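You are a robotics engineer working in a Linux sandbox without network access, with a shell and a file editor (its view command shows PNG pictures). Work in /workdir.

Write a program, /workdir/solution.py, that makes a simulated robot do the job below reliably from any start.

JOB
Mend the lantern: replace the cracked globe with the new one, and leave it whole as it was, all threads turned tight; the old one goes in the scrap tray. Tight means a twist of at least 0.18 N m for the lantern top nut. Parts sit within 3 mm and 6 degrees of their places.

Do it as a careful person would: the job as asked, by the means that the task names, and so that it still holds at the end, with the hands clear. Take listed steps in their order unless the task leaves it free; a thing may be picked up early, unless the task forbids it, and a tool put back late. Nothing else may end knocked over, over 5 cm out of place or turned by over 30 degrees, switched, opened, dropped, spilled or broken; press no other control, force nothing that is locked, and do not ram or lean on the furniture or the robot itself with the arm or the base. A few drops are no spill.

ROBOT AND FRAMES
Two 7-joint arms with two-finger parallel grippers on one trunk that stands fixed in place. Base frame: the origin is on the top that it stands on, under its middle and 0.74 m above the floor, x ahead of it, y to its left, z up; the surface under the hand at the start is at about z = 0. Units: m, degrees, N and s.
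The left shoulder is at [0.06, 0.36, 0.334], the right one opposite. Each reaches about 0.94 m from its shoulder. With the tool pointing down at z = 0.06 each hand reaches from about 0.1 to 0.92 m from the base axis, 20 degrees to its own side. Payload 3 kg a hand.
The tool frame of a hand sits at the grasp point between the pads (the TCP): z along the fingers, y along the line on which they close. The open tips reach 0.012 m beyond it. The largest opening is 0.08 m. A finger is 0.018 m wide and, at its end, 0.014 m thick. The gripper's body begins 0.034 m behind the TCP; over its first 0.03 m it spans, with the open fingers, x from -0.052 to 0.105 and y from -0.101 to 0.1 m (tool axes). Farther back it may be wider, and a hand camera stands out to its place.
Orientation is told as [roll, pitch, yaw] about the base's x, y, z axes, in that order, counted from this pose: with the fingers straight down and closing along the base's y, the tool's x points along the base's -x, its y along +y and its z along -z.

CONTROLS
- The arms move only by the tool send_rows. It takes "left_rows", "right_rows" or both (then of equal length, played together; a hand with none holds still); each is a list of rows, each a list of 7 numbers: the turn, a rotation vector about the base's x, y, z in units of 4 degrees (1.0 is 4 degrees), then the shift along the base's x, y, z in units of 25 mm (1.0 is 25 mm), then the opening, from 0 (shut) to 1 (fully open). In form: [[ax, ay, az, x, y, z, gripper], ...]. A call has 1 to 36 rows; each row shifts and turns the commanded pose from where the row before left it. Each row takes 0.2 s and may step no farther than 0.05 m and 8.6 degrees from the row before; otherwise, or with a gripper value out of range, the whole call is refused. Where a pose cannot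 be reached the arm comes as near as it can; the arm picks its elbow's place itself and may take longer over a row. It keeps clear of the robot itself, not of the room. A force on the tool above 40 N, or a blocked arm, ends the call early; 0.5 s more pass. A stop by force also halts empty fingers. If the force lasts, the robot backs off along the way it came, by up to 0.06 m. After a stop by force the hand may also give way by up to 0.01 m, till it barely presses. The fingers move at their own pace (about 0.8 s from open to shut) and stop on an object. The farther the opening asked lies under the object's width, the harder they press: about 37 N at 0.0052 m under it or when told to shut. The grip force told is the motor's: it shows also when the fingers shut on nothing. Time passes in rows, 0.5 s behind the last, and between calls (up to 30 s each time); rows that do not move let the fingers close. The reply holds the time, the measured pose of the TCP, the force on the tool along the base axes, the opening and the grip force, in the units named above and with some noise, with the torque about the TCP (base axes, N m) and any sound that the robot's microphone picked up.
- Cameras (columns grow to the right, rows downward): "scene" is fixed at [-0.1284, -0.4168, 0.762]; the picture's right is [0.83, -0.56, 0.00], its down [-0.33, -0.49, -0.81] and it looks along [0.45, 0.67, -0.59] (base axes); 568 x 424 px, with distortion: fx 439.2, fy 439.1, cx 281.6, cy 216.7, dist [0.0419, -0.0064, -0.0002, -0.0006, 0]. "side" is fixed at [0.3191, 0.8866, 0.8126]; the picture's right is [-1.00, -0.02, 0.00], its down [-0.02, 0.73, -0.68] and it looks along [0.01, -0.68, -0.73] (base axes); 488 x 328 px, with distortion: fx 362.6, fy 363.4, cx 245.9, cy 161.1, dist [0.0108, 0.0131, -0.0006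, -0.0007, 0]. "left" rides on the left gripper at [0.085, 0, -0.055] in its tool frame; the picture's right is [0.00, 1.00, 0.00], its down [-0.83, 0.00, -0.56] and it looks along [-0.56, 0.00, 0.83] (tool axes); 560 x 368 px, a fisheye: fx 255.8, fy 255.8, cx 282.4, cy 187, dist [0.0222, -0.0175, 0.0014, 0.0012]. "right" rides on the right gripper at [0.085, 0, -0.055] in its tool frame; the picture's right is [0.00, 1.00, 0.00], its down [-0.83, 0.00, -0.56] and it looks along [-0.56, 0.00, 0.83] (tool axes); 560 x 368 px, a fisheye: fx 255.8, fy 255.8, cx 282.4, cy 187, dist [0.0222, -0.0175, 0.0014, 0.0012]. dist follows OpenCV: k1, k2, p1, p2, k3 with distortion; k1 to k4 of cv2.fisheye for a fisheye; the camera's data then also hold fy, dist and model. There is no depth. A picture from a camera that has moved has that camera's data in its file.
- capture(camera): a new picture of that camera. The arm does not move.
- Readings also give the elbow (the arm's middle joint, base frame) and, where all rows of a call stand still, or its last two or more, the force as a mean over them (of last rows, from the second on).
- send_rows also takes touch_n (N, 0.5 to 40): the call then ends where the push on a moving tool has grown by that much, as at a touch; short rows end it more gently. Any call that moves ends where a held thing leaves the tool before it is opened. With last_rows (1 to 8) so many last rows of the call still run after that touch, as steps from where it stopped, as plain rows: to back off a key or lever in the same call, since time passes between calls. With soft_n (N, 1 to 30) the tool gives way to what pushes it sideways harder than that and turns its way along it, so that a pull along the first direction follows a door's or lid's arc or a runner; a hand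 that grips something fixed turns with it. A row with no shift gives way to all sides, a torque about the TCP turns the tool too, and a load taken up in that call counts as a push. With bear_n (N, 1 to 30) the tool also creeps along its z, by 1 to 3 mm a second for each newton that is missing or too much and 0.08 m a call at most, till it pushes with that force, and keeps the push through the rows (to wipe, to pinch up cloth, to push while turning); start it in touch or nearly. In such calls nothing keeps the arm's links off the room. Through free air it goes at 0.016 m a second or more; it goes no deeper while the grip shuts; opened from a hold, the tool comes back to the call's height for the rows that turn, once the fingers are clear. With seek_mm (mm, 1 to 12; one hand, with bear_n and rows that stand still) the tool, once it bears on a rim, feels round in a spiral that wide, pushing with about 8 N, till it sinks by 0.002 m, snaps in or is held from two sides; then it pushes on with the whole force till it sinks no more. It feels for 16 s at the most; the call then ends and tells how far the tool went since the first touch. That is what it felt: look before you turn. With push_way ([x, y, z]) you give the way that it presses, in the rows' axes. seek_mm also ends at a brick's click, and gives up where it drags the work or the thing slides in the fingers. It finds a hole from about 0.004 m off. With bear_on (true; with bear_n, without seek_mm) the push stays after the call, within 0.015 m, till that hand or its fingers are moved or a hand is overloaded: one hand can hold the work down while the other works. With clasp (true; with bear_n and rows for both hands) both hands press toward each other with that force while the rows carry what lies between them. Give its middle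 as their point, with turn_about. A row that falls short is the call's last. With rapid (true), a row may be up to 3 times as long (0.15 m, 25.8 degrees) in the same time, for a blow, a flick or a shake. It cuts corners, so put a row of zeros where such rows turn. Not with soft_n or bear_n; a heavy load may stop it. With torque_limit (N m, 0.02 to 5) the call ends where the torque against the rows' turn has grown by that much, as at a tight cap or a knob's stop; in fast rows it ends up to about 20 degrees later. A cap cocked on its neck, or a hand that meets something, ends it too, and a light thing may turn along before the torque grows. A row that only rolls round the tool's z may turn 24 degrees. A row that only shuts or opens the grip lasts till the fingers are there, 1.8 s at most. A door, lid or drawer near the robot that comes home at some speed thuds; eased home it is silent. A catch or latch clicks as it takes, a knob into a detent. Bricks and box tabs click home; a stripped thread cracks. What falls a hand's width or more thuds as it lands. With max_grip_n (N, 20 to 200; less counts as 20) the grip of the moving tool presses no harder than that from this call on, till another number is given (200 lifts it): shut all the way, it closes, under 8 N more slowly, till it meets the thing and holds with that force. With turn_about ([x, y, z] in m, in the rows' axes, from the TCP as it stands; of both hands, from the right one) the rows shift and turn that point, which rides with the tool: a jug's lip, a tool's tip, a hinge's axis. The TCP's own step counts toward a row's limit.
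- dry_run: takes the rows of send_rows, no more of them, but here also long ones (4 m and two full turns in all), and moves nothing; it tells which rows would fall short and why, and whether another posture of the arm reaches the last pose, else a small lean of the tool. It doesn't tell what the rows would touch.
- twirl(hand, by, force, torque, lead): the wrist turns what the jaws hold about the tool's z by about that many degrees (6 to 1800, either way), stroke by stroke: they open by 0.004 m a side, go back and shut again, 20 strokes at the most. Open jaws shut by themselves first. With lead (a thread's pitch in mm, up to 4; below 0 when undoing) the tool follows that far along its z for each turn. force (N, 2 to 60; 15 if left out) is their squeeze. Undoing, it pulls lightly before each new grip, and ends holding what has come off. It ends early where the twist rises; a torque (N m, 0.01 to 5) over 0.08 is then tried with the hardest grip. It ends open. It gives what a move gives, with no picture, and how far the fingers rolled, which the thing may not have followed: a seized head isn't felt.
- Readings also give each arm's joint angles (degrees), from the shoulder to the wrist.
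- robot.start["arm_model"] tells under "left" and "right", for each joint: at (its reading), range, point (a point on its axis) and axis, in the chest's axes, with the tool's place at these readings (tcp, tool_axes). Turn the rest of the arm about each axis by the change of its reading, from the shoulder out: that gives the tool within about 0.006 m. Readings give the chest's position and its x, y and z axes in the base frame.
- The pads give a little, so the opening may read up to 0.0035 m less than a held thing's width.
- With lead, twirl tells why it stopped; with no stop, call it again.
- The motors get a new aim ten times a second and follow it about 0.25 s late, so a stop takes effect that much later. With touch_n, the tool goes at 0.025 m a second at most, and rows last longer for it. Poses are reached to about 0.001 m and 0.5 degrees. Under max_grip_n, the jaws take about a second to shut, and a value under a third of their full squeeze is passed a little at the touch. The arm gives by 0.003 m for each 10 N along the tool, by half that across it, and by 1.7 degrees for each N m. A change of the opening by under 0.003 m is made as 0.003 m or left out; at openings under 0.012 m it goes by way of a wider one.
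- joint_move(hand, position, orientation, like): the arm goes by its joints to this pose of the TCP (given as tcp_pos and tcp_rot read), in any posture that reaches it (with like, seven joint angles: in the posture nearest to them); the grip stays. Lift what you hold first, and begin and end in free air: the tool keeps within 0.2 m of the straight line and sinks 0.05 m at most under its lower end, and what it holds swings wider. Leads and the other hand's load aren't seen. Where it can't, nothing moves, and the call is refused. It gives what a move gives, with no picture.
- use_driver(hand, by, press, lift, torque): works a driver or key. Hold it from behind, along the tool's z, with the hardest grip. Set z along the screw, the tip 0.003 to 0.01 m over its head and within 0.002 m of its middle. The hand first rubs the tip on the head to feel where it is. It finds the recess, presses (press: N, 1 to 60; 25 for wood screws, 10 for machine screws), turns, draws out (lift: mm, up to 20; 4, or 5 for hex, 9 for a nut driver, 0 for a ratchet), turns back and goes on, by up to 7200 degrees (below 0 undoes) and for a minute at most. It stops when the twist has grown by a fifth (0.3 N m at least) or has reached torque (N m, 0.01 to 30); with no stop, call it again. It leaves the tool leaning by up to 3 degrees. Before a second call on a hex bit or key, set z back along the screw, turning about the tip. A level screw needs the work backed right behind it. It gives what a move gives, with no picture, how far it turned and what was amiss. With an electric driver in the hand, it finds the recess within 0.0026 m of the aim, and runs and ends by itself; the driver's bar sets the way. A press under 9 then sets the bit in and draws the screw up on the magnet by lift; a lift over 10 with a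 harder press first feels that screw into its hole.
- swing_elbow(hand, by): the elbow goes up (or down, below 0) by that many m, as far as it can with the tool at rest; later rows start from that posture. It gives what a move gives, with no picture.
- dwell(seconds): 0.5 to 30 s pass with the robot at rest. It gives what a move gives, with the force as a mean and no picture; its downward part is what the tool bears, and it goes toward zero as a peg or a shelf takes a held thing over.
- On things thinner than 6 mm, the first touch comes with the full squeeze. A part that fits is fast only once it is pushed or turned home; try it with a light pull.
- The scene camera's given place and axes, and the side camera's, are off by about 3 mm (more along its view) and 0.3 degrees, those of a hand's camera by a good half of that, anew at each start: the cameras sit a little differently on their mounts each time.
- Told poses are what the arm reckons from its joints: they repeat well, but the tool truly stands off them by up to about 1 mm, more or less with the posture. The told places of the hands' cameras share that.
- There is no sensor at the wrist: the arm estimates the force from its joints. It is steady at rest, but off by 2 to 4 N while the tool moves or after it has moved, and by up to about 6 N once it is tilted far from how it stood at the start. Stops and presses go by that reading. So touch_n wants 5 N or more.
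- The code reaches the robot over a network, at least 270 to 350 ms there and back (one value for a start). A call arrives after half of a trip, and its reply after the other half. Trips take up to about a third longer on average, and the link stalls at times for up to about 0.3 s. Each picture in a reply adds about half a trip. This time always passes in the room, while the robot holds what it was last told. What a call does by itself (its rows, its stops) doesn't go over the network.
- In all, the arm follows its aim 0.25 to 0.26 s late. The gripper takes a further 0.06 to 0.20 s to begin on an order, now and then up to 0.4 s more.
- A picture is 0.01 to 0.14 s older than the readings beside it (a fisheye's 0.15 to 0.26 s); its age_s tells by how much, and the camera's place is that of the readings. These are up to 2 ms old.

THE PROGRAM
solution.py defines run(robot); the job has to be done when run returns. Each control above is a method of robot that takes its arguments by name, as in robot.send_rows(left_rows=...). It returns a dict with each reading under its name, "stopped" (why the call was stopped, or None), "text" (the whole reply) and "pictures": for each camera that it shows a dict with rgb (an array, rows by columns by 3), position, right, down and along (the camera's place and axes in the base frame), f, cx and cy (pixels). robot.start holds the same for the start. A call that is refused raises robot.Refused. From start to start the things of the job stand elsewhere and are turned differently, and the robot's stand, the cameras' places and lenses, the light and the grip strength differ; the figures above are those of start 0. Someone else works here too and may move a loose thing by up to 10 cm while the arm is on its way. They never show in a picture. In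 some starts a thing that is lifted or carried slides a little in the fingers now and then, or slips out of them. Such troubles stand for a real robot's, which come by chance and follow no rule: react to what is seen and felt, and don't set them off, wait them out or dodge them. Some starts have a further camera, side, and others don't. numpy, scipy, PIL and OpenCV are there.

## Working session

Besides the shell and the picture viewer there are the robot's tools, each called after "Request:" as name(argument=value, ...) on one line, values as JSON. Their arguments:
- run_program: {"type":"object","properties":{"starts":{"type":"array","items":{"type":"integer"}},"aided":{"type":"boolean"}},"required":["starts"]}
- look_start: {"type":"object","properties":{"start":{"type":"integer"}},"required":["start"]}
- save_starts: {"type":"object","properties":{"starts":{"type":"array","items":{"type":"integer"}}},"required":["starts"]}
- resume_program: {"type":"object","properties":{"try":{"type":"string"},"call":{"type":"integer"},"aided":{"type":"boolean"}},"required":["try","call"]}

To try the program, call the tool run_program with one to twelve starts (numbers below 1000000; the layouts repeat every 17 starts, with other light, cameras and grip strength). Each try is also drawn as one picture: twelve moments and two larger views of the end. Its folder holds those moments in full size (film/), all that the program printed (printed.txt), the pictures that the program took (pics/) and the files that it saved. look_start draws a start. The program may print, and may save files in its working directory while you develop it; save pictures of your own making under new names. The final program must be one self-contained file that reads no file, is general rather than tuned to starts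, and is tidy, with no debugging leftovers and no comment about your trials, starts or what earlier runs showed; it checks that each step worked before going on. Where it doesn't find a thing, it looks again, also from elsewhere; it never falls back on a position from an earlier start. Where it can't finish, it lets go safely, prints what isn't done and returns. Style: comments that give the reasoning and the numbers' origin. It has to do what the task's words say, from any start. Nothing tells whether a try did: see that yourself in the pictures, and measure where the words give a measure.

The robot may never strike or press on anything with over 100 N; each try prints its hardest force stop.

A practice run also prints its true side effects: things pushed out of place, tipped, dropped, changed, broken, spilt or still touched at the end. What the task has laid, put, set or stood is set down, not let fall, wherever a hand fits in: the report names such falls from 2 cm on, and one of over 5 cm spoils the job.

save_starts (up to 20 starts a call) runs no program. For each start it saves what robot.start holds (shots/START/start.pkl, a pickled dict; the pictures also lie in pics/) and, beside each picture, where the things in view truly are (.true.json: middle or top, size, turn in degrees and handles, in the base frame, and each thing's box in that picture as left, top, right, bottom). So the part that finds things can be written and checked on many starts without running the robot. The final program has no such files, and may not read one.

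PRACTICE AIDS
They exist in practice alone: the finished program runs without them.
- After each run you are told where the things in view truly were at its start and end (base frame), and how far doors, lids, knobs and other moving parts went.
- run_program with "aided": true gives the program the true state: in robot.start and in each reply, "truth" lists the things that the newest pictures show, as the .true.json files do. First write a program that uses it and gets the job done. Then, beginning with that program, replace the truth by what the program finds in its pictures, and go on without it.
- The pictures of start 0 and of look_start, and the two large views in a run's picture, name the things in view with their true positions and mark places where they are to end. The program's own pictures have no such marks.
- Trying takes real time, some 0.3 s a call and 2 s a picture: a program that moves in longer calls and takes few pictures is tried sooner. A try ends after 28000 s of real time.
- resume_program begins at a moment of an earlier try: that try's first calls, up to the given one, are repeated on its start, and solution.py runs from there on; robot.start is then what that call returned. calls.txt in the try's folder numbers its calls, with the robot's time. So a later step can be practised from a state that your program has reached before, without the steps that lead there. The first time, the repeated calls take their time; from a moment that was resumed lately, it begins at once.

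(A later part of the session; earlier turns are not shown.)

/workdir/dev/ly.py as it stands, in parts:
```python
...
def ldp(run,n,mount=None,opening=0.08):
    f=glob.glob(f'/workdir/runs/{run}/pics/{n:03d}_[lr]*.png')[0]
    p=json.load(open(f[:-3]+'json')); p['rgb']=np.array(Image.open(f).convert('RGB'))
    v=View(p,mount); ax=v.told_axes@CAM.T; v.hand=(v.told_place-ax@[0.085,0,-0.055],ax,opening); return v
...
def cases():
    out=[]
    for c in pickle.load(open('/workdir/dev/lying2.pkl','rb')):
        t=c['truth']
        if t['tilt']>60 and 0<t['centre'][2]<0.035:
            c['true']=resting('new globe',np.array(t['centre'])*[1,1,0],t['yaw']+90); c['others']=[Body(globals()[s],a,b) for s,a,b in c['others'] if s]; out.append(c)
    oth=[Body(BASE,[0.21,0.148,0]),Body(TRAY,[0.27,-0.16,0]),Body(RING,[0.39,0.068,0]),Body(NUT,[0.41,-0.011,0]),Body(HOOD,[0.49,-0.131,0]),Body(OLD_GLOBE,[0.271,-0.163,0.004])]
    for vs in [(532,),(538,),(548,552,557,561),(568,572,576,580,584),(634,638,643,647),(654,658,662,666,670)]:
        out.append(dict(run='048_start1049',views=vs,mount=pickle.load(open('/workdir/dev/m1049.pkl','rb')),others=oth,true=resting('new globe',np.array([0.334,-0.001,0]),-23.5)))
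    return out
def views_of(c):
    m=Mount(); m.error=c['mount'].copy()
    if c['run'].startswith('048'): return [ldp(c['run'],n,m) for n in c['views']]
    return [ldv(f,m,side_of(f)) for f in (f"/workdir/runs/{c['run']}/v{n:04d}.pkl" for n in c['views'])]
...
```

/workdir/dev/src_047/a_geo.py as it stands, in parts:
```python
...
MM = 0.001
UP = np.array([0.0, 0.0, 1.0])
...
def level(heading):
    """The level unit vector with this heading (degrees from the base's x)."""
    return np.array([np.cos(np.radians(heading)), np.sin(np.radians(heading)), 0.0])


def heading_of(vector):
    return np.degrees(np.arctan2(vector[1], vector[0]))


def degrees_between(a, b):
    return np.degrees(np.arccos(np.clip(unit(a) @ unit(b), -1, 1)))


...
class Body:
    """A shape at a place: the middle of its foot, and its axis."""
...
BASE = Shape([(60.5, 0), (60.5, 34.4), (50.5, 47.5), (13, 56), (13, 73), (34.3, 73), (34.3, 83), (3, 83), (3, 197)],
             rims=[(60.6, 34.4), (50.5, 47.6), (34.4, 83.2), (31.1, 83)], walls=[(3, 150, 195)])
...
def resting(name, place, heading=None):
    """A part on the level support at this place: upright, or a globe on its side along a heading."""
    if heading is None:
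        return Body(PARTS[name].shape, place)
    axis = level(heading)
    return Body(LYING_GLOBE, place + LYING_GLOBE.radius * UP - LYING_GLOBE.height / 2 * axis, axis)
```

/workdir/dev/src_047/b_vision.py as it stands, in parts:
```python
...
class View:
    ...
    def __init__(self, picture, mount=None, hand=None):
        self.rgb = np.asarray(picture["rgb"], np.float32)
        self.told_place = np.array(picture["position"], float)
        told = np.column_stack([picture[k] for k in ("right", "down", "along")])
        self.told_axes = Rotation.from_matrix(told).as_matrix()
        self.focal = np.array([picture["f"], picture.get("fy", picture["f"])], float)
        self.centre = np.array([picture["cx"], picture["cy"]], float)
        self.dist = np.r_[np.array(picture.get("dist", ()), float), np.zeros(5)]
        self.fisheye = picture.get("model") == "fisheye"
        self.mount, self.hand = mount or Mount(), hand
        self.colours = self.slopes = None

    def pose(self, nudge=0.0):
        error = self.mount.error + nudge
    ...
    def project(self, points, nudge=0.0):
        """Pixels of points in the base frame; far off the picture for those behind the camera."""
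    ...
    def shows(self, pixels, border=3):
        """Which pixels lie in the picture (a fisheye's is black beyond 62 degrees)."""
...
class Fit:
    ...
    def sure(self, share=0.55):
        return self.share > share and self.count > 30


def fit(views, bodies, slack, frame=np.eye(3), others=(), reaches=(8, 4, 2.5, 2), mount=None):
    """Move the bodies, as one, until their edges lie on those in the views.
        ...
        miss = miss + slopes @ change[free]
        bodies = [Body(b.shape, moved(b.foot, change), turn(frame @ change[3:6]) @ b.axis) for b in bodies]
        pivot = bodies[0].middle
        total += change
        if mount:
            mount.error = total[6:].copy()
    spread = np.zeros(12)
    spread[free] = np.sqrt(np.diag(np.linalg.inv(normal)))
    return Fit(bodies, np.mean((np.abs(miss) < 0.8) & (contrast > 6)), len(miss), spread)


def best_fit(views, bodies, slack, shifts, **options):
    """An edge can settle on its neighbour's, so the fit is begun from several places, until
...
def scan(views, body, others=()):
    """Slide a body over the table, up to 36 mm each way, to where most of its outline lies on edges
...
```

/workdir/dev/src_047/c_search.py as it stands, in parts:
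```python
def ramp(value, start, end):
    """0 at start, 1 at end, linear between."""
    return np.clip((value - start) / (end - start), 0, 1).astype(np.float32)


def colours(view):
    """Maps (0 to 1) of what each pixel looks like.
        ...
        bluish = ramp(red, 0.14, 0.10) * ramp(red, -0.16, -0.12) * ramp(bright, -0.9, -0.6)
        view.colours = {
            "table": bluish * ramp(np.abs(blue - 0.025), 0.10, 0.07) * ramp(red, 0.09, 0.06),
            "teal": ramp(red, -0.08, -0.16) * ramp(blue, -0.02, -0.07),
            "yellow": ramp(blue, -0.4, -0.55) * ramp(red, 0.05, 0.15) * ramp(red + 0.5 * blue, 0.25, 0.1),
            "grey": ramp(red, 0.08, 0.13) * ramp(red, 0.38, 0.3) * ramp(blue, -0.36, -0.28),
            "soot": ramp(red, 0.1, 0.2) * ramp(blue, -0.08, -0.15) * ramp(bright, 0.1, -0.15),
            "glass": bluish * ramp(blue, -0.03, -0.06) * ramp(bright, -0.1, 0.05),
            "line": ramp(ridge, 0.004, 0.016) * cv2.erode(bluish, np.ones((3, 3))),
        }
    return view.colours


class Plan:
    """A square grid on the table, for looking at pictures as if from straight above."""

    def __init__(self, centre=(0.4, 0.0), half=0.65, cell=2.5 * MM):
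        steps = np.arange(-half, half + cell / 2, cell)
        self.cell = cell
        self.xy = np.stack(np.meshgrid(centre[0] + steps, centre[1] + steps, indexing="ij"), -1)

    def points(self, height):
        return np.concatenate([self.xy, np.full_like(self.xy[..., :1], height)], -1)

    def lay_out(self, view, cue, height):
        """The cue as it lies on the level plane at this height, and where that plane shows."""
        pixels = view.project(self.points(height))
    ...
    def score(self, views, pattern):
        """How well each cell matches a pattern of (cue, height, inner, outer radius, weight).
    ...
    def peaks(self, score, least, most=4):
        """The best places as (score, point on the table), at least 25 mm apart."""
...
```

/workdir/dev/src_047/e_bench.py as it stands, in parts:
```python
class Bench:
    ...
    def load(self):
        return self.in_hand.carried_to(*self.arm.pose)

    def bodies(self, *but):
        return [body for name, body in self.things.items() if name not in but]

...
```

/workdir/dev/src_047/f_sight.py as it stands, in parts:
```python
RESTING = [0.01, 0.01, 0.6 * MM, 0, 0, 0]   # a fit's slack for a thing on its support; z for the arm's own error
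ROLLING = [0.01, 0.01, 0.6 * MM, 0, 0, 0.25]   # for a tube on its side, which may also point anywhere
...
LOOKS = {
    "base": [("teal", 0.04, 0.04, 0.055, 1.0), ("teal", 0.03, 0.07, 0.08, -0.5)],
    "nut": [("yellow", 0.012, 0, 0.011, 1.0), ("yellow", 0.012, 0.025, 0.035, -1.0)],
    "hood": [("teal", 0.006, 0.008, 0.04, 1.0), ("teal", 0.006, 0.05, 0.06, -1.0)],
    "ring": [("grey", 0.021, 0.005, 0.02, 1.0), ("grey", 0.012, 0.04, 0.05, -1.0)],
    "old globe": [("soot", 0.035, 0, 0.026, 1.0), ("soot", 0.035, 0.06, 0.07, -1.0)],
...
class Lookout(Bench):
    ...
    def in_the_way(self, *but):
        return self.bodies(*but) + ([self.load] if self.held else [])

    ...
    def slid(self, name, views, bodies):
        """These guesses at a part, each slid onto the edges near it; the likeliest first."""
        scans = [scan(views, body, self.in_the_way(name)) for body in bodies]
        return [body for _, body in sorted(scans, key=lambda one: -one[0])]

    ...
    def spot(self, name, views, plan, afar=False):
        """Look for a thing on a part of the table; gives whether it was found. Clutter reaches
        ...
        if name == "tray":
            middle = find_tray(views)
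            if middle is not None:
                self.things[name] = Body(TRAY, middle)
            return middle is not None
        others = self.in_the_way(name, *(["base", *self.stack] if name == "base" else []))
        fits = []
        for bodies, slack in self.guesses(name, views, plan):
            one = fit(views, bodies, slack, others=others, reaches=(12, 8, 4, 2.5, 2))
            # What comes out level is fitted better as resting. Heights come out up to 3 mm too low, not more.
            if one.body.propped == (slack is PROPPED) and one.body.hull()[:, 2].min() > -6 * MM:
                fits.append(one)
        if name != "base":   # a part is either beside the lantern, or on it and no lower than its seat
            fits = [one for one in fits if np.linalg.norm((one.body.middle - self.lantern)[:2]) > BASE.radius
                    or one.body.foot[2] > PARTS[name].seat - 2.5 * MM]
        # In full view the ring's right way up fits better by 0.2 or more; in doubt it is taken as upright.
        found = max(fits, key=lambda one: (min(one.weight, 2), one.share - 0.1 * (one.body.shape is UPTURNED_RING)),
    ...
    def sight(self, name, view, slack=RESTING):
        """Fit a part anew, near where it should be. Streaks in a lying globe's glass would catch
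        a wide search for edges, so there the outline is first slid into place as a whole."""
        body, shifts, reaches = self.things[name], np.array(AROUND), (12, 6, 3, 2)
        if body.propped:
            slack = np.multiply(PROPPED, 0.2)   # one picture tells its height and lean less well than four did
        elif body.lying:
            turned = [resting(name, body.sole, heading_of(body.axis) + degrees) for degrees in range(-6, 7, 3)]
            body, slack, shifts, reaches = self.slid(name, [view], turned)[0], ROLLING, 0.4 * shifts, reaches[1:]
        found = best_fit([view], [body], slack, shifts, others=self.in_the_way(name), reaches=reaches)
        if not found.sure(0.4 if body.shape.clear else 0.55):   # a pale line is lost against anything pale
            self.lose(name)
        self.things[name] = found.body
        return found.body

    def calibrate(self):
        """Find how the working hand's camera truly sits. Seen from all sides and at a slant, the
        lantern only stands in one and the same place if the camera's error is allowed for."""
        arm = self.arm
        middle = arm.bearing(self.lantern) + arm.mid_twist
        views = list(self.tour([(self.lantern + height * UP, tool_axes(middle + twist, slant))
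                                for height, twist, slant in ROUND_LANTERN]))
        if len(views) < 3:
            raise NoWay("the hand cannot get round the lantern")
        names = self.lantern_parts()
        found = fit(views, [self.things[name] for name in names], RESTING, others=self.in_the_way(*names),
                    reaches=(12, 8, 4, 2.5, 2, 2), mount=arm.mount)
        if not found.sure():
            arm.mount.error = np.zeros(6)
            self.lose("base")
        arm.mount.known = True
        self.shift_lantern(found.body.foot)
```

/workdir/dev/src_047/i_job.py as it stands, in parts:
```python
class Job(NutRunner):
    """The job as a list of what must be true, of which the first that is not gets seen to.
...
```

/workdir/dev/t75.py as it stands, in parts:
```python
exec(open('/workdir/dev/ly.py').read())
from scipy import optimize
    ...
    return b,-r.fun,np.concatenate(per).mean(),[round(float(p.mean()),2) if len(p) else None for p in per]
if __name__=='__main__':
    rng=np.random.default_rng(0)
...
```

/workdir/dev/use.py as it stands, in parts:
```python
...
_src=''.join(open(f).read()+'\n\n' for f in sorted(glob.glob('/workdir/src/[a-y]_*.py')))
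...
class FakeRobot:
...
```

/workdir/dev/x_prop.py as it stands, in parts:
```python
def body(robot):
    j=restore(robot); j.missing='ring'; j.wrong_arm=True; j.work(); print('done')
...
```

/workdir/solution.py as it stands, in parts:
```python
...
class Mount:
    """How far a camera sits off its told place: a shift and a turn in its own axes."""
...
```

```bash
cd /workdir; cat > dev/t76.py <<'E'
exec(open('/workdir/dev/ly.py').read())
import copy,sys,time
_s=_src.replace("np.abs(miss) < 0.8","np.abs(miss) < getattr(views[0],'tol',0.8)"); exec(compile(_s,'src','exec'),globals())
def tinted(v,sig,lo,hi,gain,tol):
    logs=np.log(cv2.GaussianBlur(v.rgb,(0,0),sig)+4); blue=logs[...,2]-logs[...,1]; red=logs[...,0]-logs[...,1]
    top = np.stack(np.meshgrid(np.arange(0.1, 0.8, 0.01), np.arange(-0.5, 0.5, 0.01), [0.0]), -1)
    px=v.project(top.reshape(-1,3)); u,w=px[v.shows(px)].astype(int).T; r,b=red[w,u],blue[w,u]; t=np.median(b[(b-r>0.15)&(r>-0.45)&(b>0.02)])
    o=copy.copy(v); o.rgb=np.dstack([gain*(lo-hi)*ramp(blue-t,lo,hi)]*3); o.slopes=None; o.tol=tol; return o
def negatives():
    out=[]
    for c in pickle.load(open('/workdir/dev/lying2.pkl','rb')):
        t=c['truth']
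        if t['tilt']<10 and 0<t['centre'][2]<0.045 and len(c['views'])>1:
            c['true']=resting('new globe',np.array(t['centre'])*[1,1,0]); c['others']=[Body(globals()[s],a,b) for s,a,b in c['others'] if s]; out.append(c)
    return out
if __name__=='__main__':
    C=cases(); V=[views_of(c) for c in C]; N=negatives()[::4]; W=[views_of(c) for c in N]; print(len(N))
    def go(*p):
        S=[[],[],[]];E=[[],[]]
        for c,vs in zip(C,V):
            b=c['true']; x=fit([tinted(v,*p) for v in vs],[b],ROLLING,others=c['others'],reaches=(6,4,3)); k=len(vs)>1
            S[k].append(x.share); E[k].append(np.linalg.norm(x.body.middle-b.middle)*1e3)
        for c,vs in zip(N,W):
            T=[tinted(v,*p) for v in vs]; S[2].append(max(fit(T,[resting('new globe',c['true'].foot,h)],ROLLING,others=c['others'],reaches=(8,6,4,3)).share for h in (0,60,120)))
        print(p,'single',np.percentile(S[0],[0,10,50]),np.percentile(E[0],[50,100]),'multi',np.percentile(S[1],[0,10,50]),np.percentile(E[1],[50,100]),'neg',np.percentile(S[2],[50,90,100]),flush=True)
    for p in [(1,0.03,-0.12,300,2),(1.5,0.03,-0.12,300,2),(1.5,0.03,-0.12,400,2),(1.5,0.03,-0.08,400,2),(1.5,0.03,-0.12,400,1.5),(2,0.03,-0.12,400,2),(1,0.03,-0.08,300,2)]: go(*p)
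E
time python3 dev/t76.py
```

```text
22
(1, 0.03, -0.12, 300, 2) single [0.52 0.71 0.81] [1.53 3.41] multi [0.55 0.62 0.66] [3.01 6.53] neg [0.32 0.45 0.5 ]
(1.5, 0.03, -0.12, 300, 2) single [0.48 0.64 0.77] [1.57 3.38] multi [0.51 0.59 0.63] [3.09 6.52] neg [0.25 0.37 0.41]
(1.5, 0.03, -0.12, 400, 2) single [0.54 0.67 0.8 ] [1.53 3.41] multi [0.53 0.61 0.65] [3.09 6.64] neg [0.32 0.42 0.47]
(1.5, 0.03, -0.08, 400, 2) single [0.56 0.67 0.78] [1.53 3.44] multi [0.49 0.57 0.62] [3.33 6.76] neg [0.32 0.42 0.49]
(1.5, 0.03, -0.12, 400, 1.5) single [0.49 0.64 0.77] [1.53 3.41] multi [0.43 0.51 0.57] [3.09 6.64] neg [0.26 0.34 0.37]
(2, 0.03, -0.12, 400, 2) single [0.55 0.64 0.74] [1.59 3.47] multi [0.51 0.58 0.62] [3.32 6.7 ] neg [0.25 0.34 0.39]
(1, 0.03, -0.08, 300, 2) single [0.53 0.71 0.8 ] [1.51 3.41] multi [0.51 0.59 0.63] [3.22 6.66] neg [0.32 0.46 0.49]
real	1m0.302s
user	0m56.485s
sys	0m3.049s
```

```bash
cd /workdir; python3 - <<'E'
s=open('dev/t76.py').read(); open('dev/ly2.py','w').write(s.split("if __name__")[0])
E
cat > dev/t77.py <<'E'
exec(open('/workdir/dev/ly2.py').read())
for nm,C in (('pos',[c for c in cases() if len(c['views'])>1]),('neg',negatives())):
    o=[]
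    for c in C:
        V=views_of(c); pl=Plan(c['true'].sole,0.1); pk=pl.peaks(pl.score(V,LOOKS['lying globe']),0.0); o.append(pk[0][0] if pk else 0)
    print(nm,np.sort(o))
E
time python3 dev/t77.py
```

```text
pos [0.88 0.93 0.93 0.94 0.94 0.94 0.94 0.94 0.94 0.95 0.96 0.96 0.96 0.96 0.96 0.97 0.97 0.97 0.98 0.98 0.98 0.98 0.98 0.98 0.98 0.98 0.99 0.99 0.99 0.99 0.99 0.99 0.99 0.99 0.99 0.99 1.  ]
neg [0.02 0.02 0.03 0.03 0.03 0.04 0.04 0.04 0.04 0.04 0.04 0.04 0.05 0.05 0.05 0.05 0.05 0.05 0.05 0.05 0.05 0.05 0.05 0.05 0.05 0.05 0.05 0.05 0.05 0.05 0.05 0.06 0.06 0.06 0.06 0.06 0.06 0.06 0.06
 0.06 0.06 0.06 0.06 0.06 0.07 0.07 0.07 0.07 0.07 0.07 0.07 0.07 0.07 0.07 0.08 0.08 0.08 0.08 0.08 0.08 0.08 0.08 0.09 0.09 0.09 0.09 0.09 0.11 0.11 0.11 0.11 0.13 0.13 0.13 0.13 0.14 0.14 0.14
 0.14 0.14 0.14 0.15 0.15 0.16 0.16 0.16 0.19 0.22]
real	0m13.676s
user	0m12.341s
sys	0m0.462s
```

```bash
cd /workdir; for r in runs/04[78]_*; do echo "$r: $(cat $r/printed.txt | grep -v '^Done' | tr '\n' ' ' | cut -c1-330)"; done; grep -h -i "stopped\|force of\|force on" runs/04[4-6]_*/log.txt | cut -c1-330 | grep -v touch_n | head -20
```

```text
runs/047_start1035: The nut is tight: it stood a twist of 0.31 and then of 0.32 N m. 
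runs/047_start1036: The nut is tight: it stood a twist of 0.32 and then of 0.29 N m. 
runs/047_start1037: Trying again: the old globe slipped out of the fingers. Trying again: the new globe is not where it was. The nut is tight: it stood a twist of 0.41 and then of 0.45 N m. 
runs/047_start1038: Trying again: the hand was stopped: the force on the tool passed its limit at 40 N (the readings are from after the stop). The nut is tight: it stood a twist of 0.29 and then of 0.43 N m. 
runs/047_start1039: The nut is tight: it stood a twist of 0.36 and then of 0.42 N m. 
runs/047_start1040: The nut is tight: it stood a twist of 0.27 and then of 0.56 N m. 
runs/047_start1041: The nut is tight: it stood a twist of 0.32 and then of 0.33 N m. 
runs/047_start1042: Trying again: the right hand finds no clear way to [0.38 0.3  0.06]. The nut is tight: it stood a twist of 0.52 and then of 0.44 N m. 
runs/047_start1043: The nut is tight: it stood a twist of 0.25 and then of 0.28 N m. 
runs/047_start1044: The nut is tight: it stood a twist of 0.39 and then of 0.44 N m. 
runs/047_start1045: Trying again: the ring slipped out of the fingers. Trying again: the ring slipped out of the fingers. The nut is tight: it stood a twist of 0.28 and then of 0.37 N m. 
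runs/047_start1046: The nut is tight: it stood a twist of 0.30 and then of 0.42 N m. 
runs/048_start1047: Trying again: the hood is not where it was. The nut is tight: it stood a twist of 0.32 and then of 0.33 N m. 
runs/048_start1048: The nut is tight: it stood a twist of 0.22 and then of 0.41 N m. 
runs/048_start1049: Trying again: the new globe is not where it was. Trying again: the new globe is nowhere to be seen. Trying again: the hand cannot get round the lantern. Trying again: the new globe is nowhere to be seen. Trying again: the hand cannot get round the lantern. Trying again: the new globe is nowhere to be seen. Trying again: the hand
runs/048_start1050: The nut is tight: it stood a twist of 0.33 and then of 0.43 N m. 
runs/048_start1051: The nut is tight: it stood a twist of 0.27 and then of 0.32 N m. Trying again: the old globe is not where it was. 
runs/048_start1052: Trying again: the ring slipped out of the fingers. The nut is tight: it stood a twist of 0.29 and then of 0.41 N m. 
runs/048_start1053: The nut is tight: it stood a twist of 0.31 and then of 0.35 N m. 
runs/048_start1054: Trying again: the hand was stopped: the force on the tool passed its limit at 40 N (the readings are from after the stop). The nut is tight: it stood a twist of 0.36 and then of 0.23 N m. 
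runs/048_start1055: The nut is tight: it stood a twist of 0.46 and then of 0.39 N m. 
runs/048_start1056: Trying again: the hand was stopped: the force on the tool passed its limit at 41 N (the readings are from after the stop). The nut is tight: it stood a twist of 0.28 and then of 0.31 N m. 
runs/048_start1057: The nut is tight: it stood a twist of 0.32 and then of 0.23 N m. 
runs/048_start1058: Trying again: the new globe is not where it was. The nut is tight: it stood a twist of 0.26 and then of 0.38 N m. 
736 t1143.7 send_rows r 1  [0.3868, 0.1884, 0.2037] [0.1, 0.2, 64.2] F [-1.8, -1.1, 0.2] Mz -0.08 w 0.0 34.2 q [79, 25, -21, 106, 12, 52, -12] stopped in row 1 (right hand): the held thing left the tool; the commanded pose is now the measured one
STEP back_off right held None stack ['new globe', 'ring', 'hood', 'nut'] trouble Unfinished('the hand was stopped: the held thing left the tool') {'base': [387.3, 189.6, 1.4], 'tray': [322.5, -60.0, 0.0], 'old globe': [323.1, -59.9, 4.7], 'new globe': [387.3, 189.6, 78.4], 'ring': [387.3, 189.6, 142.4], 'hood': [387.3, 189.6, 16
STEP back_off right held None stack ['new globe', 'ring', 'hood'] trouble Unfinished('the hand was stopped: the force on the tool changed by as much as was asked') {'base': [206.1, 137.6, -2.9], 'tray': [273.8, -160.0, 0.0], 'nut': [405.4, -1.9, -1.4], 'old globe': [274.0, -159.4, 2.3], 'new globe': [206.1, 137.6, 74.1], 'ring':
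STEP back_off right held None stack ['new globe', 'ring', 'hood'] trouble Unfinished('the hand was stopped: the force on the tool changed by as much as was asked') {'base': [206.1, 137.6, -2.9], 'tray': [273.8, -160.0, 0.0], 'nut': [405.6, -2.2, -1.5], 'old globe': [274.0, -159.4, 2.3], 'new globe': [206.1, 137.6, 74.1], 'ring':
STEP back_off right held None stack ['new globe', 'ring', 'hood'] trouble Unfinished('the hand was stopped: the force on the tool changed by as much as was asked') {'base': [206.1, 137.6, -2.9], 'tray': [273.8, -160.0, 0.0], 'nut': [405.9, -1.8, -1.8], 'old globe': [274.0, -159.4, 2.3], 'new globe': [206.1, 137.6, 74.1], 'ring':
STEP back_off right held None stack ['new globe', 'ring', 'hood'] trouble Unfinished('the hand was stopped: the force on the tool changed by as much as was asked') {'base': [206.1, 137.6, -2.9], 'tray': [273.8, -160.0, 0.0], 'nut': [405.7, -1.8, -1.9], 'old globe': [274.0, -159.4, 2.3], 'new globe': [206.1, 137.6, 74.1], 'ring':
STEP back_off right held None stack ['new globe', 'ring', 'hood'] trouble Unfinished('the hand was stopped: the force on the tool changed by as much as was asked') {'base': [206.1, 137.6, -2.9], 'tray': [273.8, -160.0, 0.0], 'nut': [406.0, -2.2, -1.8], 'old globe': [274.0, -159.4, 2.3], 'new globe': [206.1, 137.6, 74.1], 'ring':
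STEP back_off right held None stack ['new globe', 'ring', 'hood'] trouble Unfinished('the hand was stopped: the force on the tool changed by as much as was asked') {'base': [206.1, 137.6, -2.9], 'tray': [273.8, -160.0, 0.0], 'nut': [406.0, -2.4, -1.7], 'old globe': [274.0, -159.4, 2.3], 'new globe': [206.1, 137.6, 74.1], 'ring':
490 t809.9 send_rows r 5  [0.3351, -0.0478, 0.0561] [-0.1, 0.0, -146.1] F [0.7, -1.3, -0.4] Mz -0.33 w 0.0 33.8 q [41, 15, 6, 152, -7, 13, -160] stopped in row 5 (right hand): the held thing left the tool; the commanded pose is now the measured one
554 t897.2 send_rows r 6  [0.3511, -0.0301, 0.0451] [0.0, 0.0, -154.8] F [1.4, -0.9, -0.2] Mz -0.29 w 0.0 33.2 q [66, 20, -14, 147, 19, 15, -170] stopped in row 6 (right hand): the held thing left the tool; the commanded pose is now the measured one
707 t1094.2 send_rows r 1  [0.3841, 0.1831, 0.2004] [0.1, -0.1, 106.7] F [0.5, -2.1, 1.4] Mz 0.05 w 0.0 0.6 q [69, 23, -10, 108, 5, 50, -51] stopped in row 1 (right hand): the held thing left the tool; the commanded pose is now the measured one
STEP back_off right held None stack ['new globe', 'ring', 'hood', 'nut'] trouble Unfinished('the hand was stopped: the held thing left the tool') {'base': [381.4, 186.6, 1.2], 'tray': [322.5, -60.0, 0.0], 'old globe': [323.2, -59.8, 4.4], 'new globe': [381.4, 186.6, 78.2], 'ring': [381.4, 186.6, 142.2], 'hood': [381.4, 186.6, 16
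259 t424.5 send_rows r 5  [0.2014, 0.0909, 0.2432] [0.0, 0.0, -17.7] F [-0.1, 1.1, -1.5] Mz -0.14 w 0.0 34.0 q [19, -10, 53, 139, 10, 47, 83] stopped in row 5 (right hand): the held thing left the tool; the commanded pose is now the measured one
```

```bash
cd /workdir; python3 - <<'E'
import cv2,glob,numpy as np
ims=[]
for r in sorted(glob.glob('runs/048_start*')):
    im=cv2.imread(r+'/film.png')[600:,40:600]; im=cv2.resize(im,(520,371)); cv2.putText(im,r[-4:],(5,25),0,0.8,(0,0,255),2); ims.append(im)
cv2.imwrite('dev/a.png',np.vstack([np.hstack(ims[i:i+3]) for i in range(0,12,3)]))
E
```

```text
(no output)
```

View /workdir/dev/a.png

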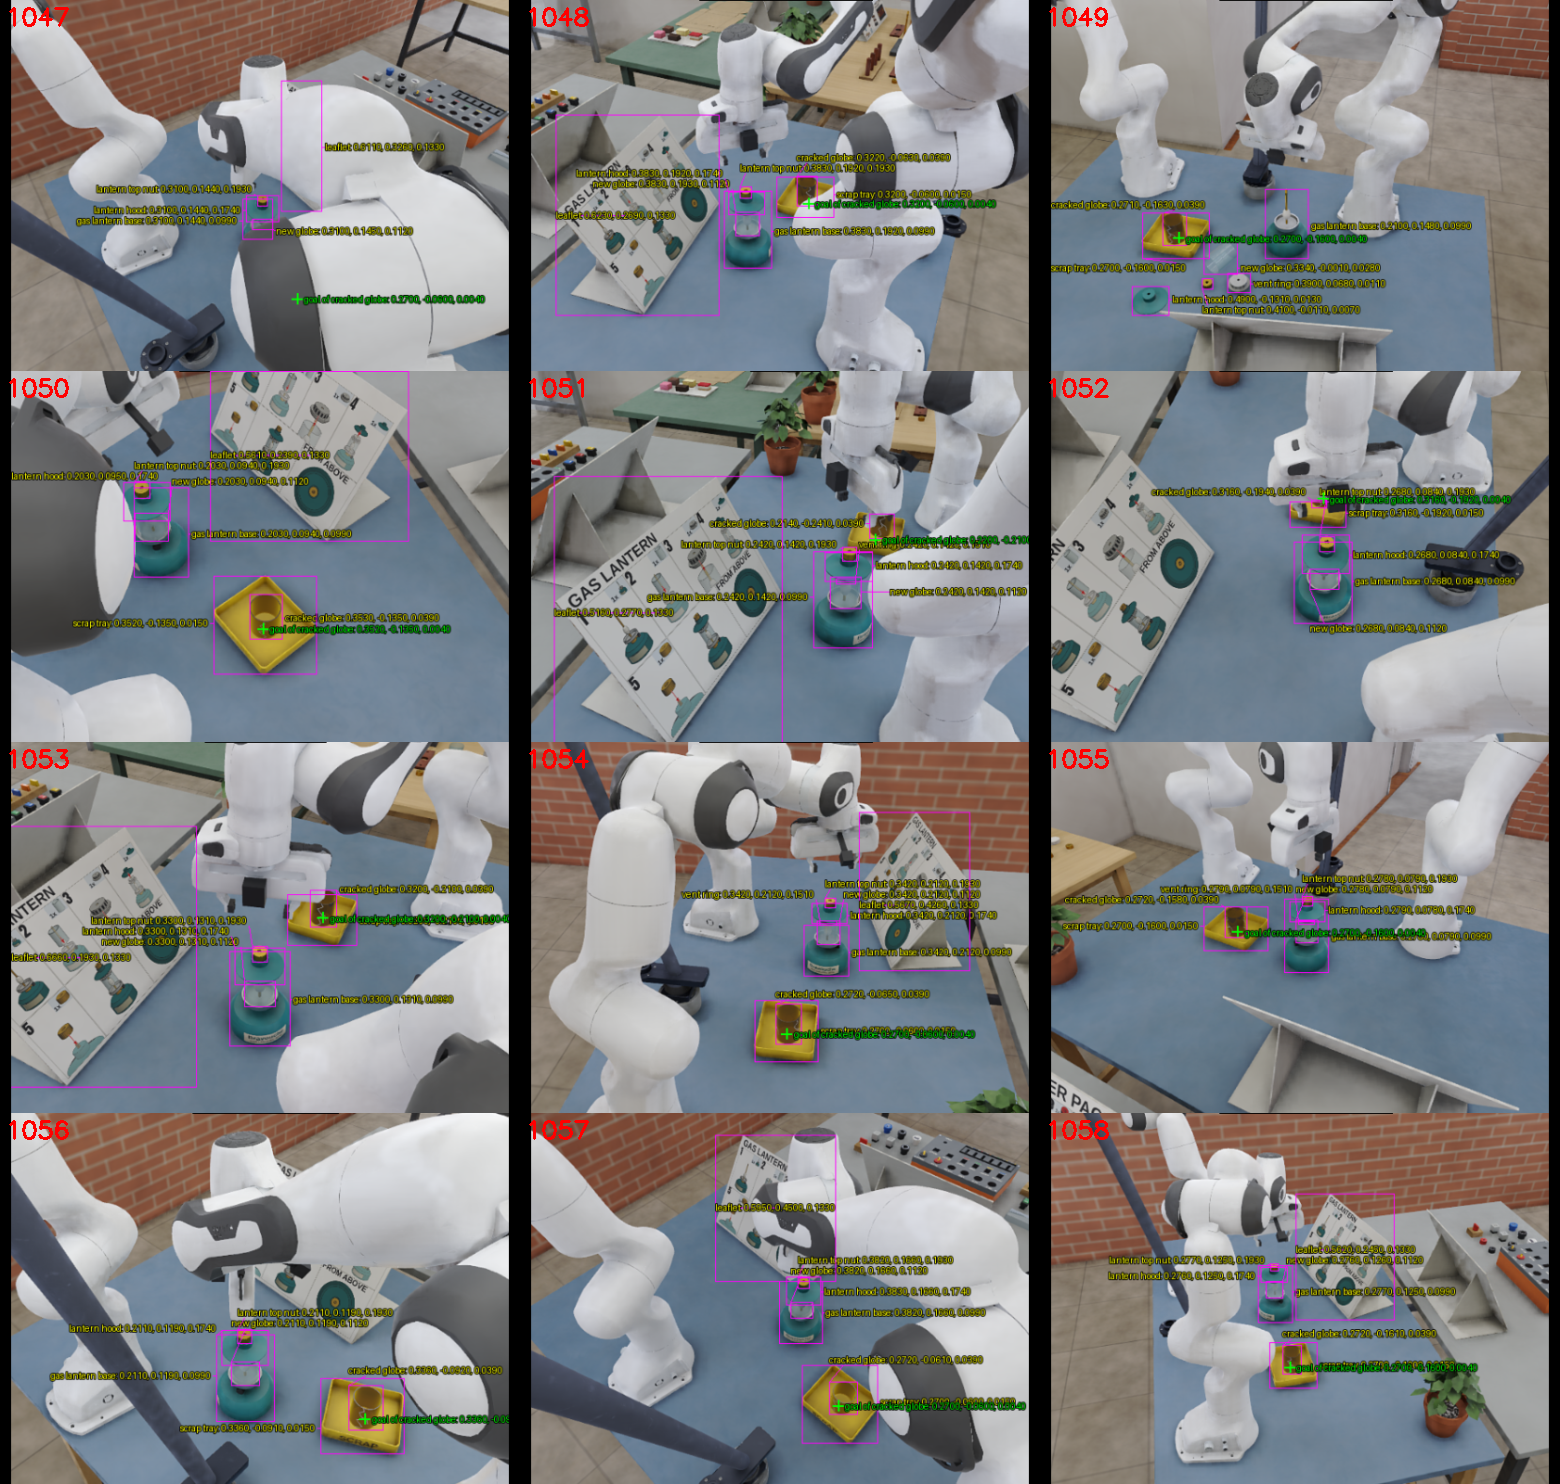

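```bash
cd /workdir; python3 - <<'E'
def sub(f,a,b):
    s=open(f).read(); assert s.count(a)==1,(f,a,s.count(a)); open(f,'w').write(s.replace(a,b))
sub('src/a_geo.py','import cv2\n','import copy\n\nimport cv2\n')
sub('src/b_vision.py','''        self.colours = self.slopes = None
''','''        self.colours = self.slopes = None
        self.tolerance = 0.8   # how many pixels an edge may lie off and still count as in place
''')
sub('src/b_vision.py','np.mean((np.abs(miss) < 0.8) & (contrast > 6))','np.mean((np.abs(miss) < views[0].tolerance) & (contrast > 6))')
sub('src/c_search.py','''            "line": ramp(''','''            "tint": ramp(blue, 0.03, -0.12),
            "line": ramp(''')
sub('src/c_search.py','''    return view.colours

''','''    return view.colours


def tinted(view):
    """The view, showing only how much less blue than the table things are. A lying clear globe has streaks
    stronger than its outline, but here is one even patch, of 30 grey levels and with soft edges."""
    patchy = copy.copy(view)
    patchy.rgb, patchy.slopes, patchy.tolerance = np.dstack([45 * colours(view)["tint"]] * 3), None, 2.0
    return patchy


def clearest(views, name, body):
    """These views, in the form that shows a part's outline best."""
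    return [tinted(view) for view in views] if name == "new globe" and body.lying else views

''')
sub('src/f_sight.py','''        scans = [scan(views, body, self.in_the_way(name)) for body in bodies]
''','''        views = clearest(views, name, bodies[0]) if bodies else []
        scans = [scan(views, body, self.in_the_way(name)) for body in bodies]
''')
sub('src/f_sight.py','one = fit(views, bodies, slack, others=others,','one = fit(clearest(views, name, bodies[0]), bodies, slack, others=others,')
sub('src/f_sight.py','''        found = best_fit([view], [body], slack, shifts, others=self.in_the_way(name), reaches=reaches)
''','''        found = best_fit(clearest([view], name, body), [body], slack, shifts,
                         others=self.in_the_way(name), reaches=reaches)
''')
E
cat > dev/t78.py <<'E'
import sys
SRC=sys.argv[1]
exec(open('/workdir/dev/ly.py').read())
exec(compile(''.join(open(f).read()+'\n\n' for f in sorted(glob.glob(f'/workdir/{SRC}/[a-y]_*.py'))),'src','exec'),globals())
import time
def job(c):
    j=Job(FakeRobot(pickle.load(open('/workdir/shots/0/start.pkl','rb')))); j.stack=[]
    j.things={str(i):b for i,b in enumerate(c['others'])}; j.things['base']=next((b for b in c['others'] if b.shape is BASE)); return j
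def err(b,t): 
    d=(b.middle-t.middle)*1e3; return np.array([d@t.axis,d@np.cross(UP,t.axis),d[2],(heading_of(b.axis)-heading_of(t.axis)+90)%180-90])
rng=np.random.default_rng(0); E=[]; lost=0; t0=time.time()
for c in cases():
    if len(c['views'])>1: continue
    V=views_of(c); t=c['true']
    for k in range(3):
        j=job(c); j.things['new globe']=resting('new globe',t.sole+np.r_[rng.normal(0,5*MM,2),0],heading_of(t.axis)+rng.normal(0,4))
        try:
            e=err(j.sight('new globe',V[0]),t); E.append(e)
            if np.abs(e).max()>3.5: print('off',c['run'],c['views'],e)
        except Unfinished: lost+=1; print('lost',c['run'],c['views'])
print(SRC,'single',len(E),'lost',lost,np.percentile(np.abs(E),[50,95,100],axis=0),time.time()-t0,flush=True)
E=[]; lost=0
for c in cases():
    if len(c['views'])==1: continue
    V=views_of(c); t=c['true']; j=job(c)
    if j.spot('new globe',V,Plan(t.sole+[0.03,0.02,0],0.2)) :
        b=j.things['new globe']; e=err(b,t); E.append(e)
        if np.abs(e).max()>5 or not b.lying: print('off',c['run'],c['views'],e,b.lying)
    else: lost+=1; print('lost',c['run'],c['views'])
print(SRC,'multi',len(E),'lost',lost,np.percentile(np.abs(E),[50,95,100],axis=0),time.time()-t0)
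E
export OMP_NUM_THREADS=1; (python3 dev/t78.py src > /tmp/n.txt 2>&1 &  python3 dev/t78.py dev/src_047 > /tmp/o.txt 2>&1; wait); cat /tmp/n.txt; echo; cat /tmp/o.txt
```

```text
lost 045_start1032 (438,)
src single 188 lost 1 [[0.55 1.29 0.55 0.38]
 [1.41 2.3  1.77 1.49]
 [2.16 3.15 2.54 2.2 ]] 21.63549780845642
off 028_start46 (6, 13, 17, 21, 25) [ 0.75 -5.75  0.07 -1.41] True
off 044_start1032 (6, 14, 18, 22, 26) [ 1.76 -6.3   0.22 -0.52] True
off 044_start1032 (607, 614, 618, 649, 679) [-0.37  0.63 -0.5   9.36] True
off 045_start1032 (6, 14, 18, 22, 26) [ 1.85 -6.36  0.1   1.44] True
src multi 37 lost 0 [[1.   2.14 0.53 1.12]
 [3.09 5.86 1.85 3.77]
 [4.98 6.36 2.01 9.36]] 95.17932534217834

lost 044_start1032 (563,)
lost 044_start1032 (563,)
lost 044_start1032 (899,)
lost 045_start1032 (444,)
lost 048_start1049 (538,)
lost 048_start1049 (538,)
dev/src_047 single 183 lost 6 [[0.62 1.02 0.49 0.33]
 [1.35 1.83 1.81 0.88]
 [2.18 2.18 2.99 2.58]] 20.3352792263031
off 027_start29 (5, 12, 16, 20, 24) [ 0.56 -2.41 -0.37  5.02] True
lost 027_start29 (5, 12, 16, 20, 24, 72, 79, 85)
lost 028_start46 (6, 13, 17, 21, 25)
lost 028_start46 (6, 13, 17, 21, 25, 73, 78, 85)
lost 029_start63 (6, 14, 18, 22, 26)
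lost 030_start97 (6, 14, 18, 22, 26)
lost 030_start97 (6, 14, 18, 22, 26, 75, 79, 86, 90)
lost 036_start233 (5, 12, 16, 20, 24, 73, 77, 81, 85)
lost 044_start1032 (6, 14, 18, 22, 26)
off 044_start1032 (6, 14, 18, 22, 26, 74, 78, 82, 86) [ 2.28 -7.19  0.33  0.39] True
lost 044_start1032 (572, 579, 587, 592)
lost 044_start1032 (599, 603, 607, 614, 618)
lost 044_start1032 (599, 603, 607, 614, 618, 624, 631, 636, 640)
lost 044_start1032 (603, 607, 614, 618, 649)
lost 044_start1032 (603, 607, 614, 618, 649, 659, 664, 668, 672)
lost 044_start1032 (607, 614, 618, 649, 679, 687, 691, 698, 703)
off 045_start1015 (6, 14, 18, 22, 26) [-2.75 -6.6   0.4   0.62] True
lost 045_start1015 (6, 14, 18, 22, 26, 71, 75, 79, 83)
off 045_start1032 (6, 14, 18, 22, 26) [ 2.19 -8.29  0.15  0.09] True
lost 048_start1049 (548, 552, 557, 561)
lost 048_start1049 (568, 572, 576, 580, 584)
lost 048_start1049 (634, 638, 643, 647)
lost 048_start1049 (654, 658, 662, 666, 670)
dev/src_047 multi 18 lost 19 [[0.96 1.75 0.76 0.58]
 [3.03 7.35 1.67 3.22]
 [4.58 8.29 1.97 5.02]] 93.60964798927307
```

```bash
cd /workdir; cat > dev/t79.py <<'E'
exec(open('/workdir/dev/ly.py').read())
def job(c):
    j=Job(FakeRobot(pickle.load(open('/workdir/shots/0/start.pkl','rb')))); j.stack=[]
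    j.things={str(i):b for i,b in enumerate(c['others'])}; j.things['base']=next((b for b in c['others'] if b.shape is BASE)); return j
rng=np.random.default_rng(1); R=[];W=[]
_b=best_fit; last=[None]
def best_fit(*a,**k): last[0]=_b(*a,**k); return last[0]
for c in cases():
    if len(c['views'])>1: continue
    V=views_of(c); t=c['true']
    for k in range(6):
        j=job(c); far=k>=2
        j.things['new globe']=resting('new globe',t.sole+(rng.uniform(0.02,0.1)*level(rng.uniform(0,360)) if far else np.r_[rng.normal(0,5*MM,2),0]),heading_of(t.axis)+rng.normal(0,25 if k>3 else 4))
        try: j.sight('new globe',V[0])
        except Unfinished: pass
        f=last[0]; ok=np.linalg.norm(f.body.middle-t.middle)<4*MM and abs(f.body.axis@t.axis)>0.997
        (R if ok else W).append(f.share*(f.count>30))
        if not ok and f.sure(0.45): print(c['run'],c['views'],'%.2f'%f.share,f.count,(f.body.middle-t.middle)*1e3,degrees_between(f.body.axis,t.axis))
print('right',len(R),np.sort(R)[:20]); print('wrong',len(W),np.sort(W)[-20:])
E
cat > dev/t80.py <<'E'
exec(open('/workdir/dev/ly2.py').read())
import time
# whole-table searches for a standing globe: is a lying one ever made up?
_f=fit; top=[0]
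def fit(views,bodies,*a,**k):
    f=_f(views,bodies,*a,**k)
    if bodies[0].lying: top[0]=max(top[0],f.weight)
    return f
n=0
for fp in sorted(glob.glob('/workdir/runs/04[0-6]*/fits.pkl'))+sorted(glob.glob('/workdir/runs/03[6-9]*/fits.pkl')):
    run=fp.split('/')[-2]; F=pickle.load(open(fp,'rb'))
    f=next((f for f in F if f['shapes']==['NEW_GLOBE'] and len(f['views'])>=5 and None not in f['views']),None)
    if not f or int(run.split('start')[1])%17==12: continue
    c=dict(run=run,views=f['views'][:5],mount=f['mount']); V=views_of(c)
    pl=Plan(); pk=pl.peaks(pl.score(V,LOOKS['lying globe']),0.3); n+=1
    if pk:
        j=Job(FakeRobot(pickle.load(open('/workdir/shots/0/start.pkl','rb')))); j.stack=[]
        oth=[Body(globals()[s],a,b) for s,a,b in f['others'] if s]; j.things={str(i):b for i,b in enumerate(oth)}; j.things['base']=next(b for b in oth if b.shape is BASE)
        top[0]=0; ok=j.spot('new globe',V,pl)
        print(run,[(round(float(s),2),p[:2]) for s,p in pk],'lying weight %.1f'%top[0],ok and j.things['new globe'].lying,flush=True)
print(n)
E
export OMP_NUM_THREADS=1; (python3 dev/t79.py > /tmp/n.txt 2>&1 &  timeout 500 python3 dev/t80.py > /tmp/o.txt 2>&1; wait); cat /tmp/n.txt; echo; cat /tmp/o.txt
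```

```text
030_start97 (483,) 0.45 66 [-136.07  -33.88    0.03] 14.782400876864294
034_start216 (406,) 0.48 148 [-0.04 -9.38  0.42] 0.2206883895671119
034_start216 (425,) 0.55 146 [1.5  8.83 0.25] 1.1867145857580335
034_start216 (431,) 0.58 111 [ 2.94 70.56 -0.5 ] 0.9700382948757119
036_start233 (446,) 0.45 71 [-58.92   1.16   0.  ] 0.337542696174497
044_start1032 (946,) 0.72 32 [100.89   0.66   0.02] 11.746262368281771
044_start1032 (946,) 0.51 37 [97.51 12.2   0.01] 27.831380148849444
044_start1032 (1218,) 0.61 95 [ -57.38 -106.22    0.01] 10.562190198650898
044_start1032 (1218,) 0.46 114 [ 13.81 -97.32   0.11] 8.925710862817716
044_start1032 (1218,) 0.50 54 [-10.36 112.97  -0.08] 44.72665141141687
048_start1049 (532,) 0.45 148 [ 2.3   5.43 -0.41] 5.571348861462478
right 195 [0.56 0.61 0.62 0.62 0.64 0.64 0.64 0.65 0.66 0.66 0.66 0.66 0.67 0.67 0.67 0.67 0.67 0.67 0.67 0.67]
wrong 183 [0.41 0.41 0.42 0.42 0.43 0.43 0.43 0.43 0.44 0.45 0.45 0.45 0.46 0.48 0.5  0.51 0.55 0.58 0.61 0.72]

Traceback (most recent call last):
  File "/workdir/dev/t80.py", line 19, in <module>
    top[0]=0; ok=j.spot('new globe',V,pl)
                 ~~~~~~^^^^^^^^^^^^^^^^^^
  File "src", line 1221, in spot
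  File "src", line 1203, in guesses
  File "src", line 1180, in slid
  File "src", line 507, in clearest
TypeError: tinted() missing 5 required positional arguments: 'sig', 'lo', 'hi', 'gain', and 'tol'
```

```bash
cd /workdir; sed -i "1s/ly2.py/ly.py/" dev/t80.py; export OMP_NUM_THREADS=1; timeout 550 python3 dev/t80.py
```

```text
044_start1031 [(0.43, array([0.52, 0.41])), (0.38, array([0.72, 0.38])), (0.38, array([0.52, 0.38]))] lying weight 0.0 False
045_start1017 [(0.39, array([0.45, 0.43])), (0.3, array([0.58, 0.39]))] lying weight 0.0 False
045_start1031 [(0.45, array([0.52, 0.4 ])), (0.38, array([0.72, 0.38])), (0.36, array([0.52, 0.42])), (0.35, array([ 0.9 , -0.58]))] lying weight 0.1 False
046_start1017 [(0.39, array([0.45, 0.43])), (0.3, array([0.58, 0.39]))] lying weight 0.0 False
046_start1031 [(0.43, array([0.52, 0.39])), (0.38, array([0.52, 0.42])), (0.37, array([0.72, 0.38]))] lying weight 0.1 False
046_start217 [(0.72, array([ 0.82, -0.62])), (0.68, array([0.42, 0.35])), (0.49, array([0.42, 0.32])), (0.4, array([ 0.84, -0.63]))] lying weight 0.0 False
046_start222 [(0.32, array([ 0.86, -0.58]))] lying weight 0.0 False
046_start241 [(0.62, array([0.63, 0.51])), (0.46, array([0.65, 0.53])), (0.43, array([0.51, 0.61])), (0.39, array([ 0.81, -0.6 ]))] lying weight 0.0 False
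036_start220 [(0.4, array([0.73, 0.18])), (0.39, array([ 0.84, -0.57])), (0.32, array([0.58, 0.34]))] lying weight 0.0 False
036_start223 [(0.49, array([0.64, 0.24])), (0.39, array([0.51, 0.38])), (0.36, array([ 0.84, -0.58])), (0.34, array([ 0.85, -0.62]))] lying weight 0.0 False
036_start225 [(0.36, array([ 1.02, -0.25])), (0.33, array([ 1.01, -0.23]))] lying weight 0.0 False
036_start226 [(0.47, array([ 0.26, -0.18])), (0.43, array([0.1 , 0.04])), (0.34, array([ 0.08, -0.06])), (0.34, array([0.1 , 0.23]))] lying weight 0.0 False
036_start227 [(0.44, array([ 0.83, -0.63])), (0.31, array([0.55, 0.53])), (0.31, array([ 0.81, -0.61]))] lying weight 0.0 False
036_start228 [(0.4, array([0.43, 0.39])), (0.36, array([ 0.78, -0.53])), (0.34, array([0.44, 0.37])), (0.34, array([ 0.79, -0.5 ]))] lying weight 0.0 False
036_start229 [(0.44, array([ 0.86, -0.62])), (0.33, array([ 0.84, -0.57]))] lying weight 0.0 False
036_start230 [(0.38, array([0.69, 0.19]))] lying weight 0.0 False
036_start231 [(0.54, array([0.52, 0.48])), (0.47, array([ 0.8 , -0.35])), (0.46, array([0.66, 0.35])), (0.41, array([ 0.88, -0.47]))] lying weight 0.0 False
036_start232 [(0.45, array([ 0.91, -0.59])), (0.35, array([ 0.89, -0.47])), (0.34, array([0.97, 0.05]))] lying weight 0.0 False
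036_start96 [(0.4, array([ 0.89, -0.58])), (0.31, array([ 0.88, -0.47]))] lying weight 0.0 False
037_start223 [(0.49, array([0.64, 0.24])), (0.39, array([0.51, 0.38])), (0.34, array([ 0.83, -0.57])), (0.31, array([ 0.86, -0.61]))] lying weight 0.0 False
037_start235 [(0.36, array([0.45, 0.43]))] lying weight 0.0 False
037_start236 [(0.32, array([0.58, 0.37]))] lying weight 0.3 False
037_start237 [(0.47, array([0.73, 0.17])), (0.41, array([ 0.84, -0.56])), (0.36, array([0.73, 0.2 ])), (0.33, array([0.58, 0.35]))] lying weight 0.0 False
037_start238 [(0.38, array([0.73, 0.45]))] lying weight 0.0 False
037_start240 [(0.54, array([ 0.87, -0.61])), (0.52, array([ 1.02, -0.24])), (0.37, array([0.64, 0.24])), (0.36, array([0.51, 0.4 ]))] lying weight 0.0 False
037_start241 [(0.6, array([0.63, 0.51])), (0.45, array([0.65, 0.53])), (0.41, array([0.51, 0.61])), (0.38, array([ 0.79, -0.36]))] lying weight 0.0 False
037_start242 [(0.31, array([ 0.86, -0.58]))] lying weight 0.0 False
037_start243 [(0.36, array([ 1.02, -0.24])), (0.31, array([ 0.26, -0.18]))] lying weight 0.0 False
037_start244 [(0.43, array([ 1.  , -0.26])), (0.41, array([0.54, 0.53])), (0.34, array([0.83, 0.49])), (0.33, array([0.66, 0.39]))] lying weight 0.0 False
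32
```

```bash
cd /workdir; python3 - <<'E'
def sub(f,a,b):
    s=open(f).read(); assert s.count(a)==1,(f,a,s.count(a)); open(f,'w').write(s.replace(a,b))
sub('src/f_sight.py','''        if len(views) < 3:
''','''        if len(views) < (1 if self.other.mount.known else 3):   # if the other arm has had its turn, any will do
''')
E
cat > dev/t81.py <<'E'
exec(open('/workdir/dev/ly.py').read())
run='048_start1049'
for ns in ((609,617),(694,700),(777,784),(609,),(617,)):
    mt=Mount(); V=[ldp(run,n,mt) for n in ns]
    f=fit(V,[Body(BASE,[0.21,0.148,0])],RESTING,reaches=(12,8,4,2.5,2,2),mount=mt); print(ns,f.share,f.count,f.body.foot*1e3,mt.error*1e3)
E
python3 dev/t81.py; dev/build.sh; python3 dev/lint.py; cp solution.py dev/final_049.py; dev/build.sh full.py
```

```text
(609, 617) 0.8997252747252747 728 [209.91 149.38  -0.19] [ 1.77  2.85 -1.51 -0.98 -0.62  1.04]
(694, 700) 0.9013698630136986 730 [209.88 149.39  -0.18] [ 1.62  2.45 -1.7  -1.63 -0.83  0.6 ]
(777, 784) 0.8823529411764706 731 [209.87 149.31  -0.18] [ 1.57  2.68 -1.44 -1.17 -0.54  1.64]
(609,) 0.8935574229691877 357 [209.05 151.6   -0.14] [ 0.06  0.97 -2.66 -1.63  1.21  0.8 ]
(617,) 0.9108108108108108 370 [206.55 147.71  -0.08] [ 0.03  0.2  -1.91  1.01 -1.39 -0.1 ]
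undefined copy 500
```

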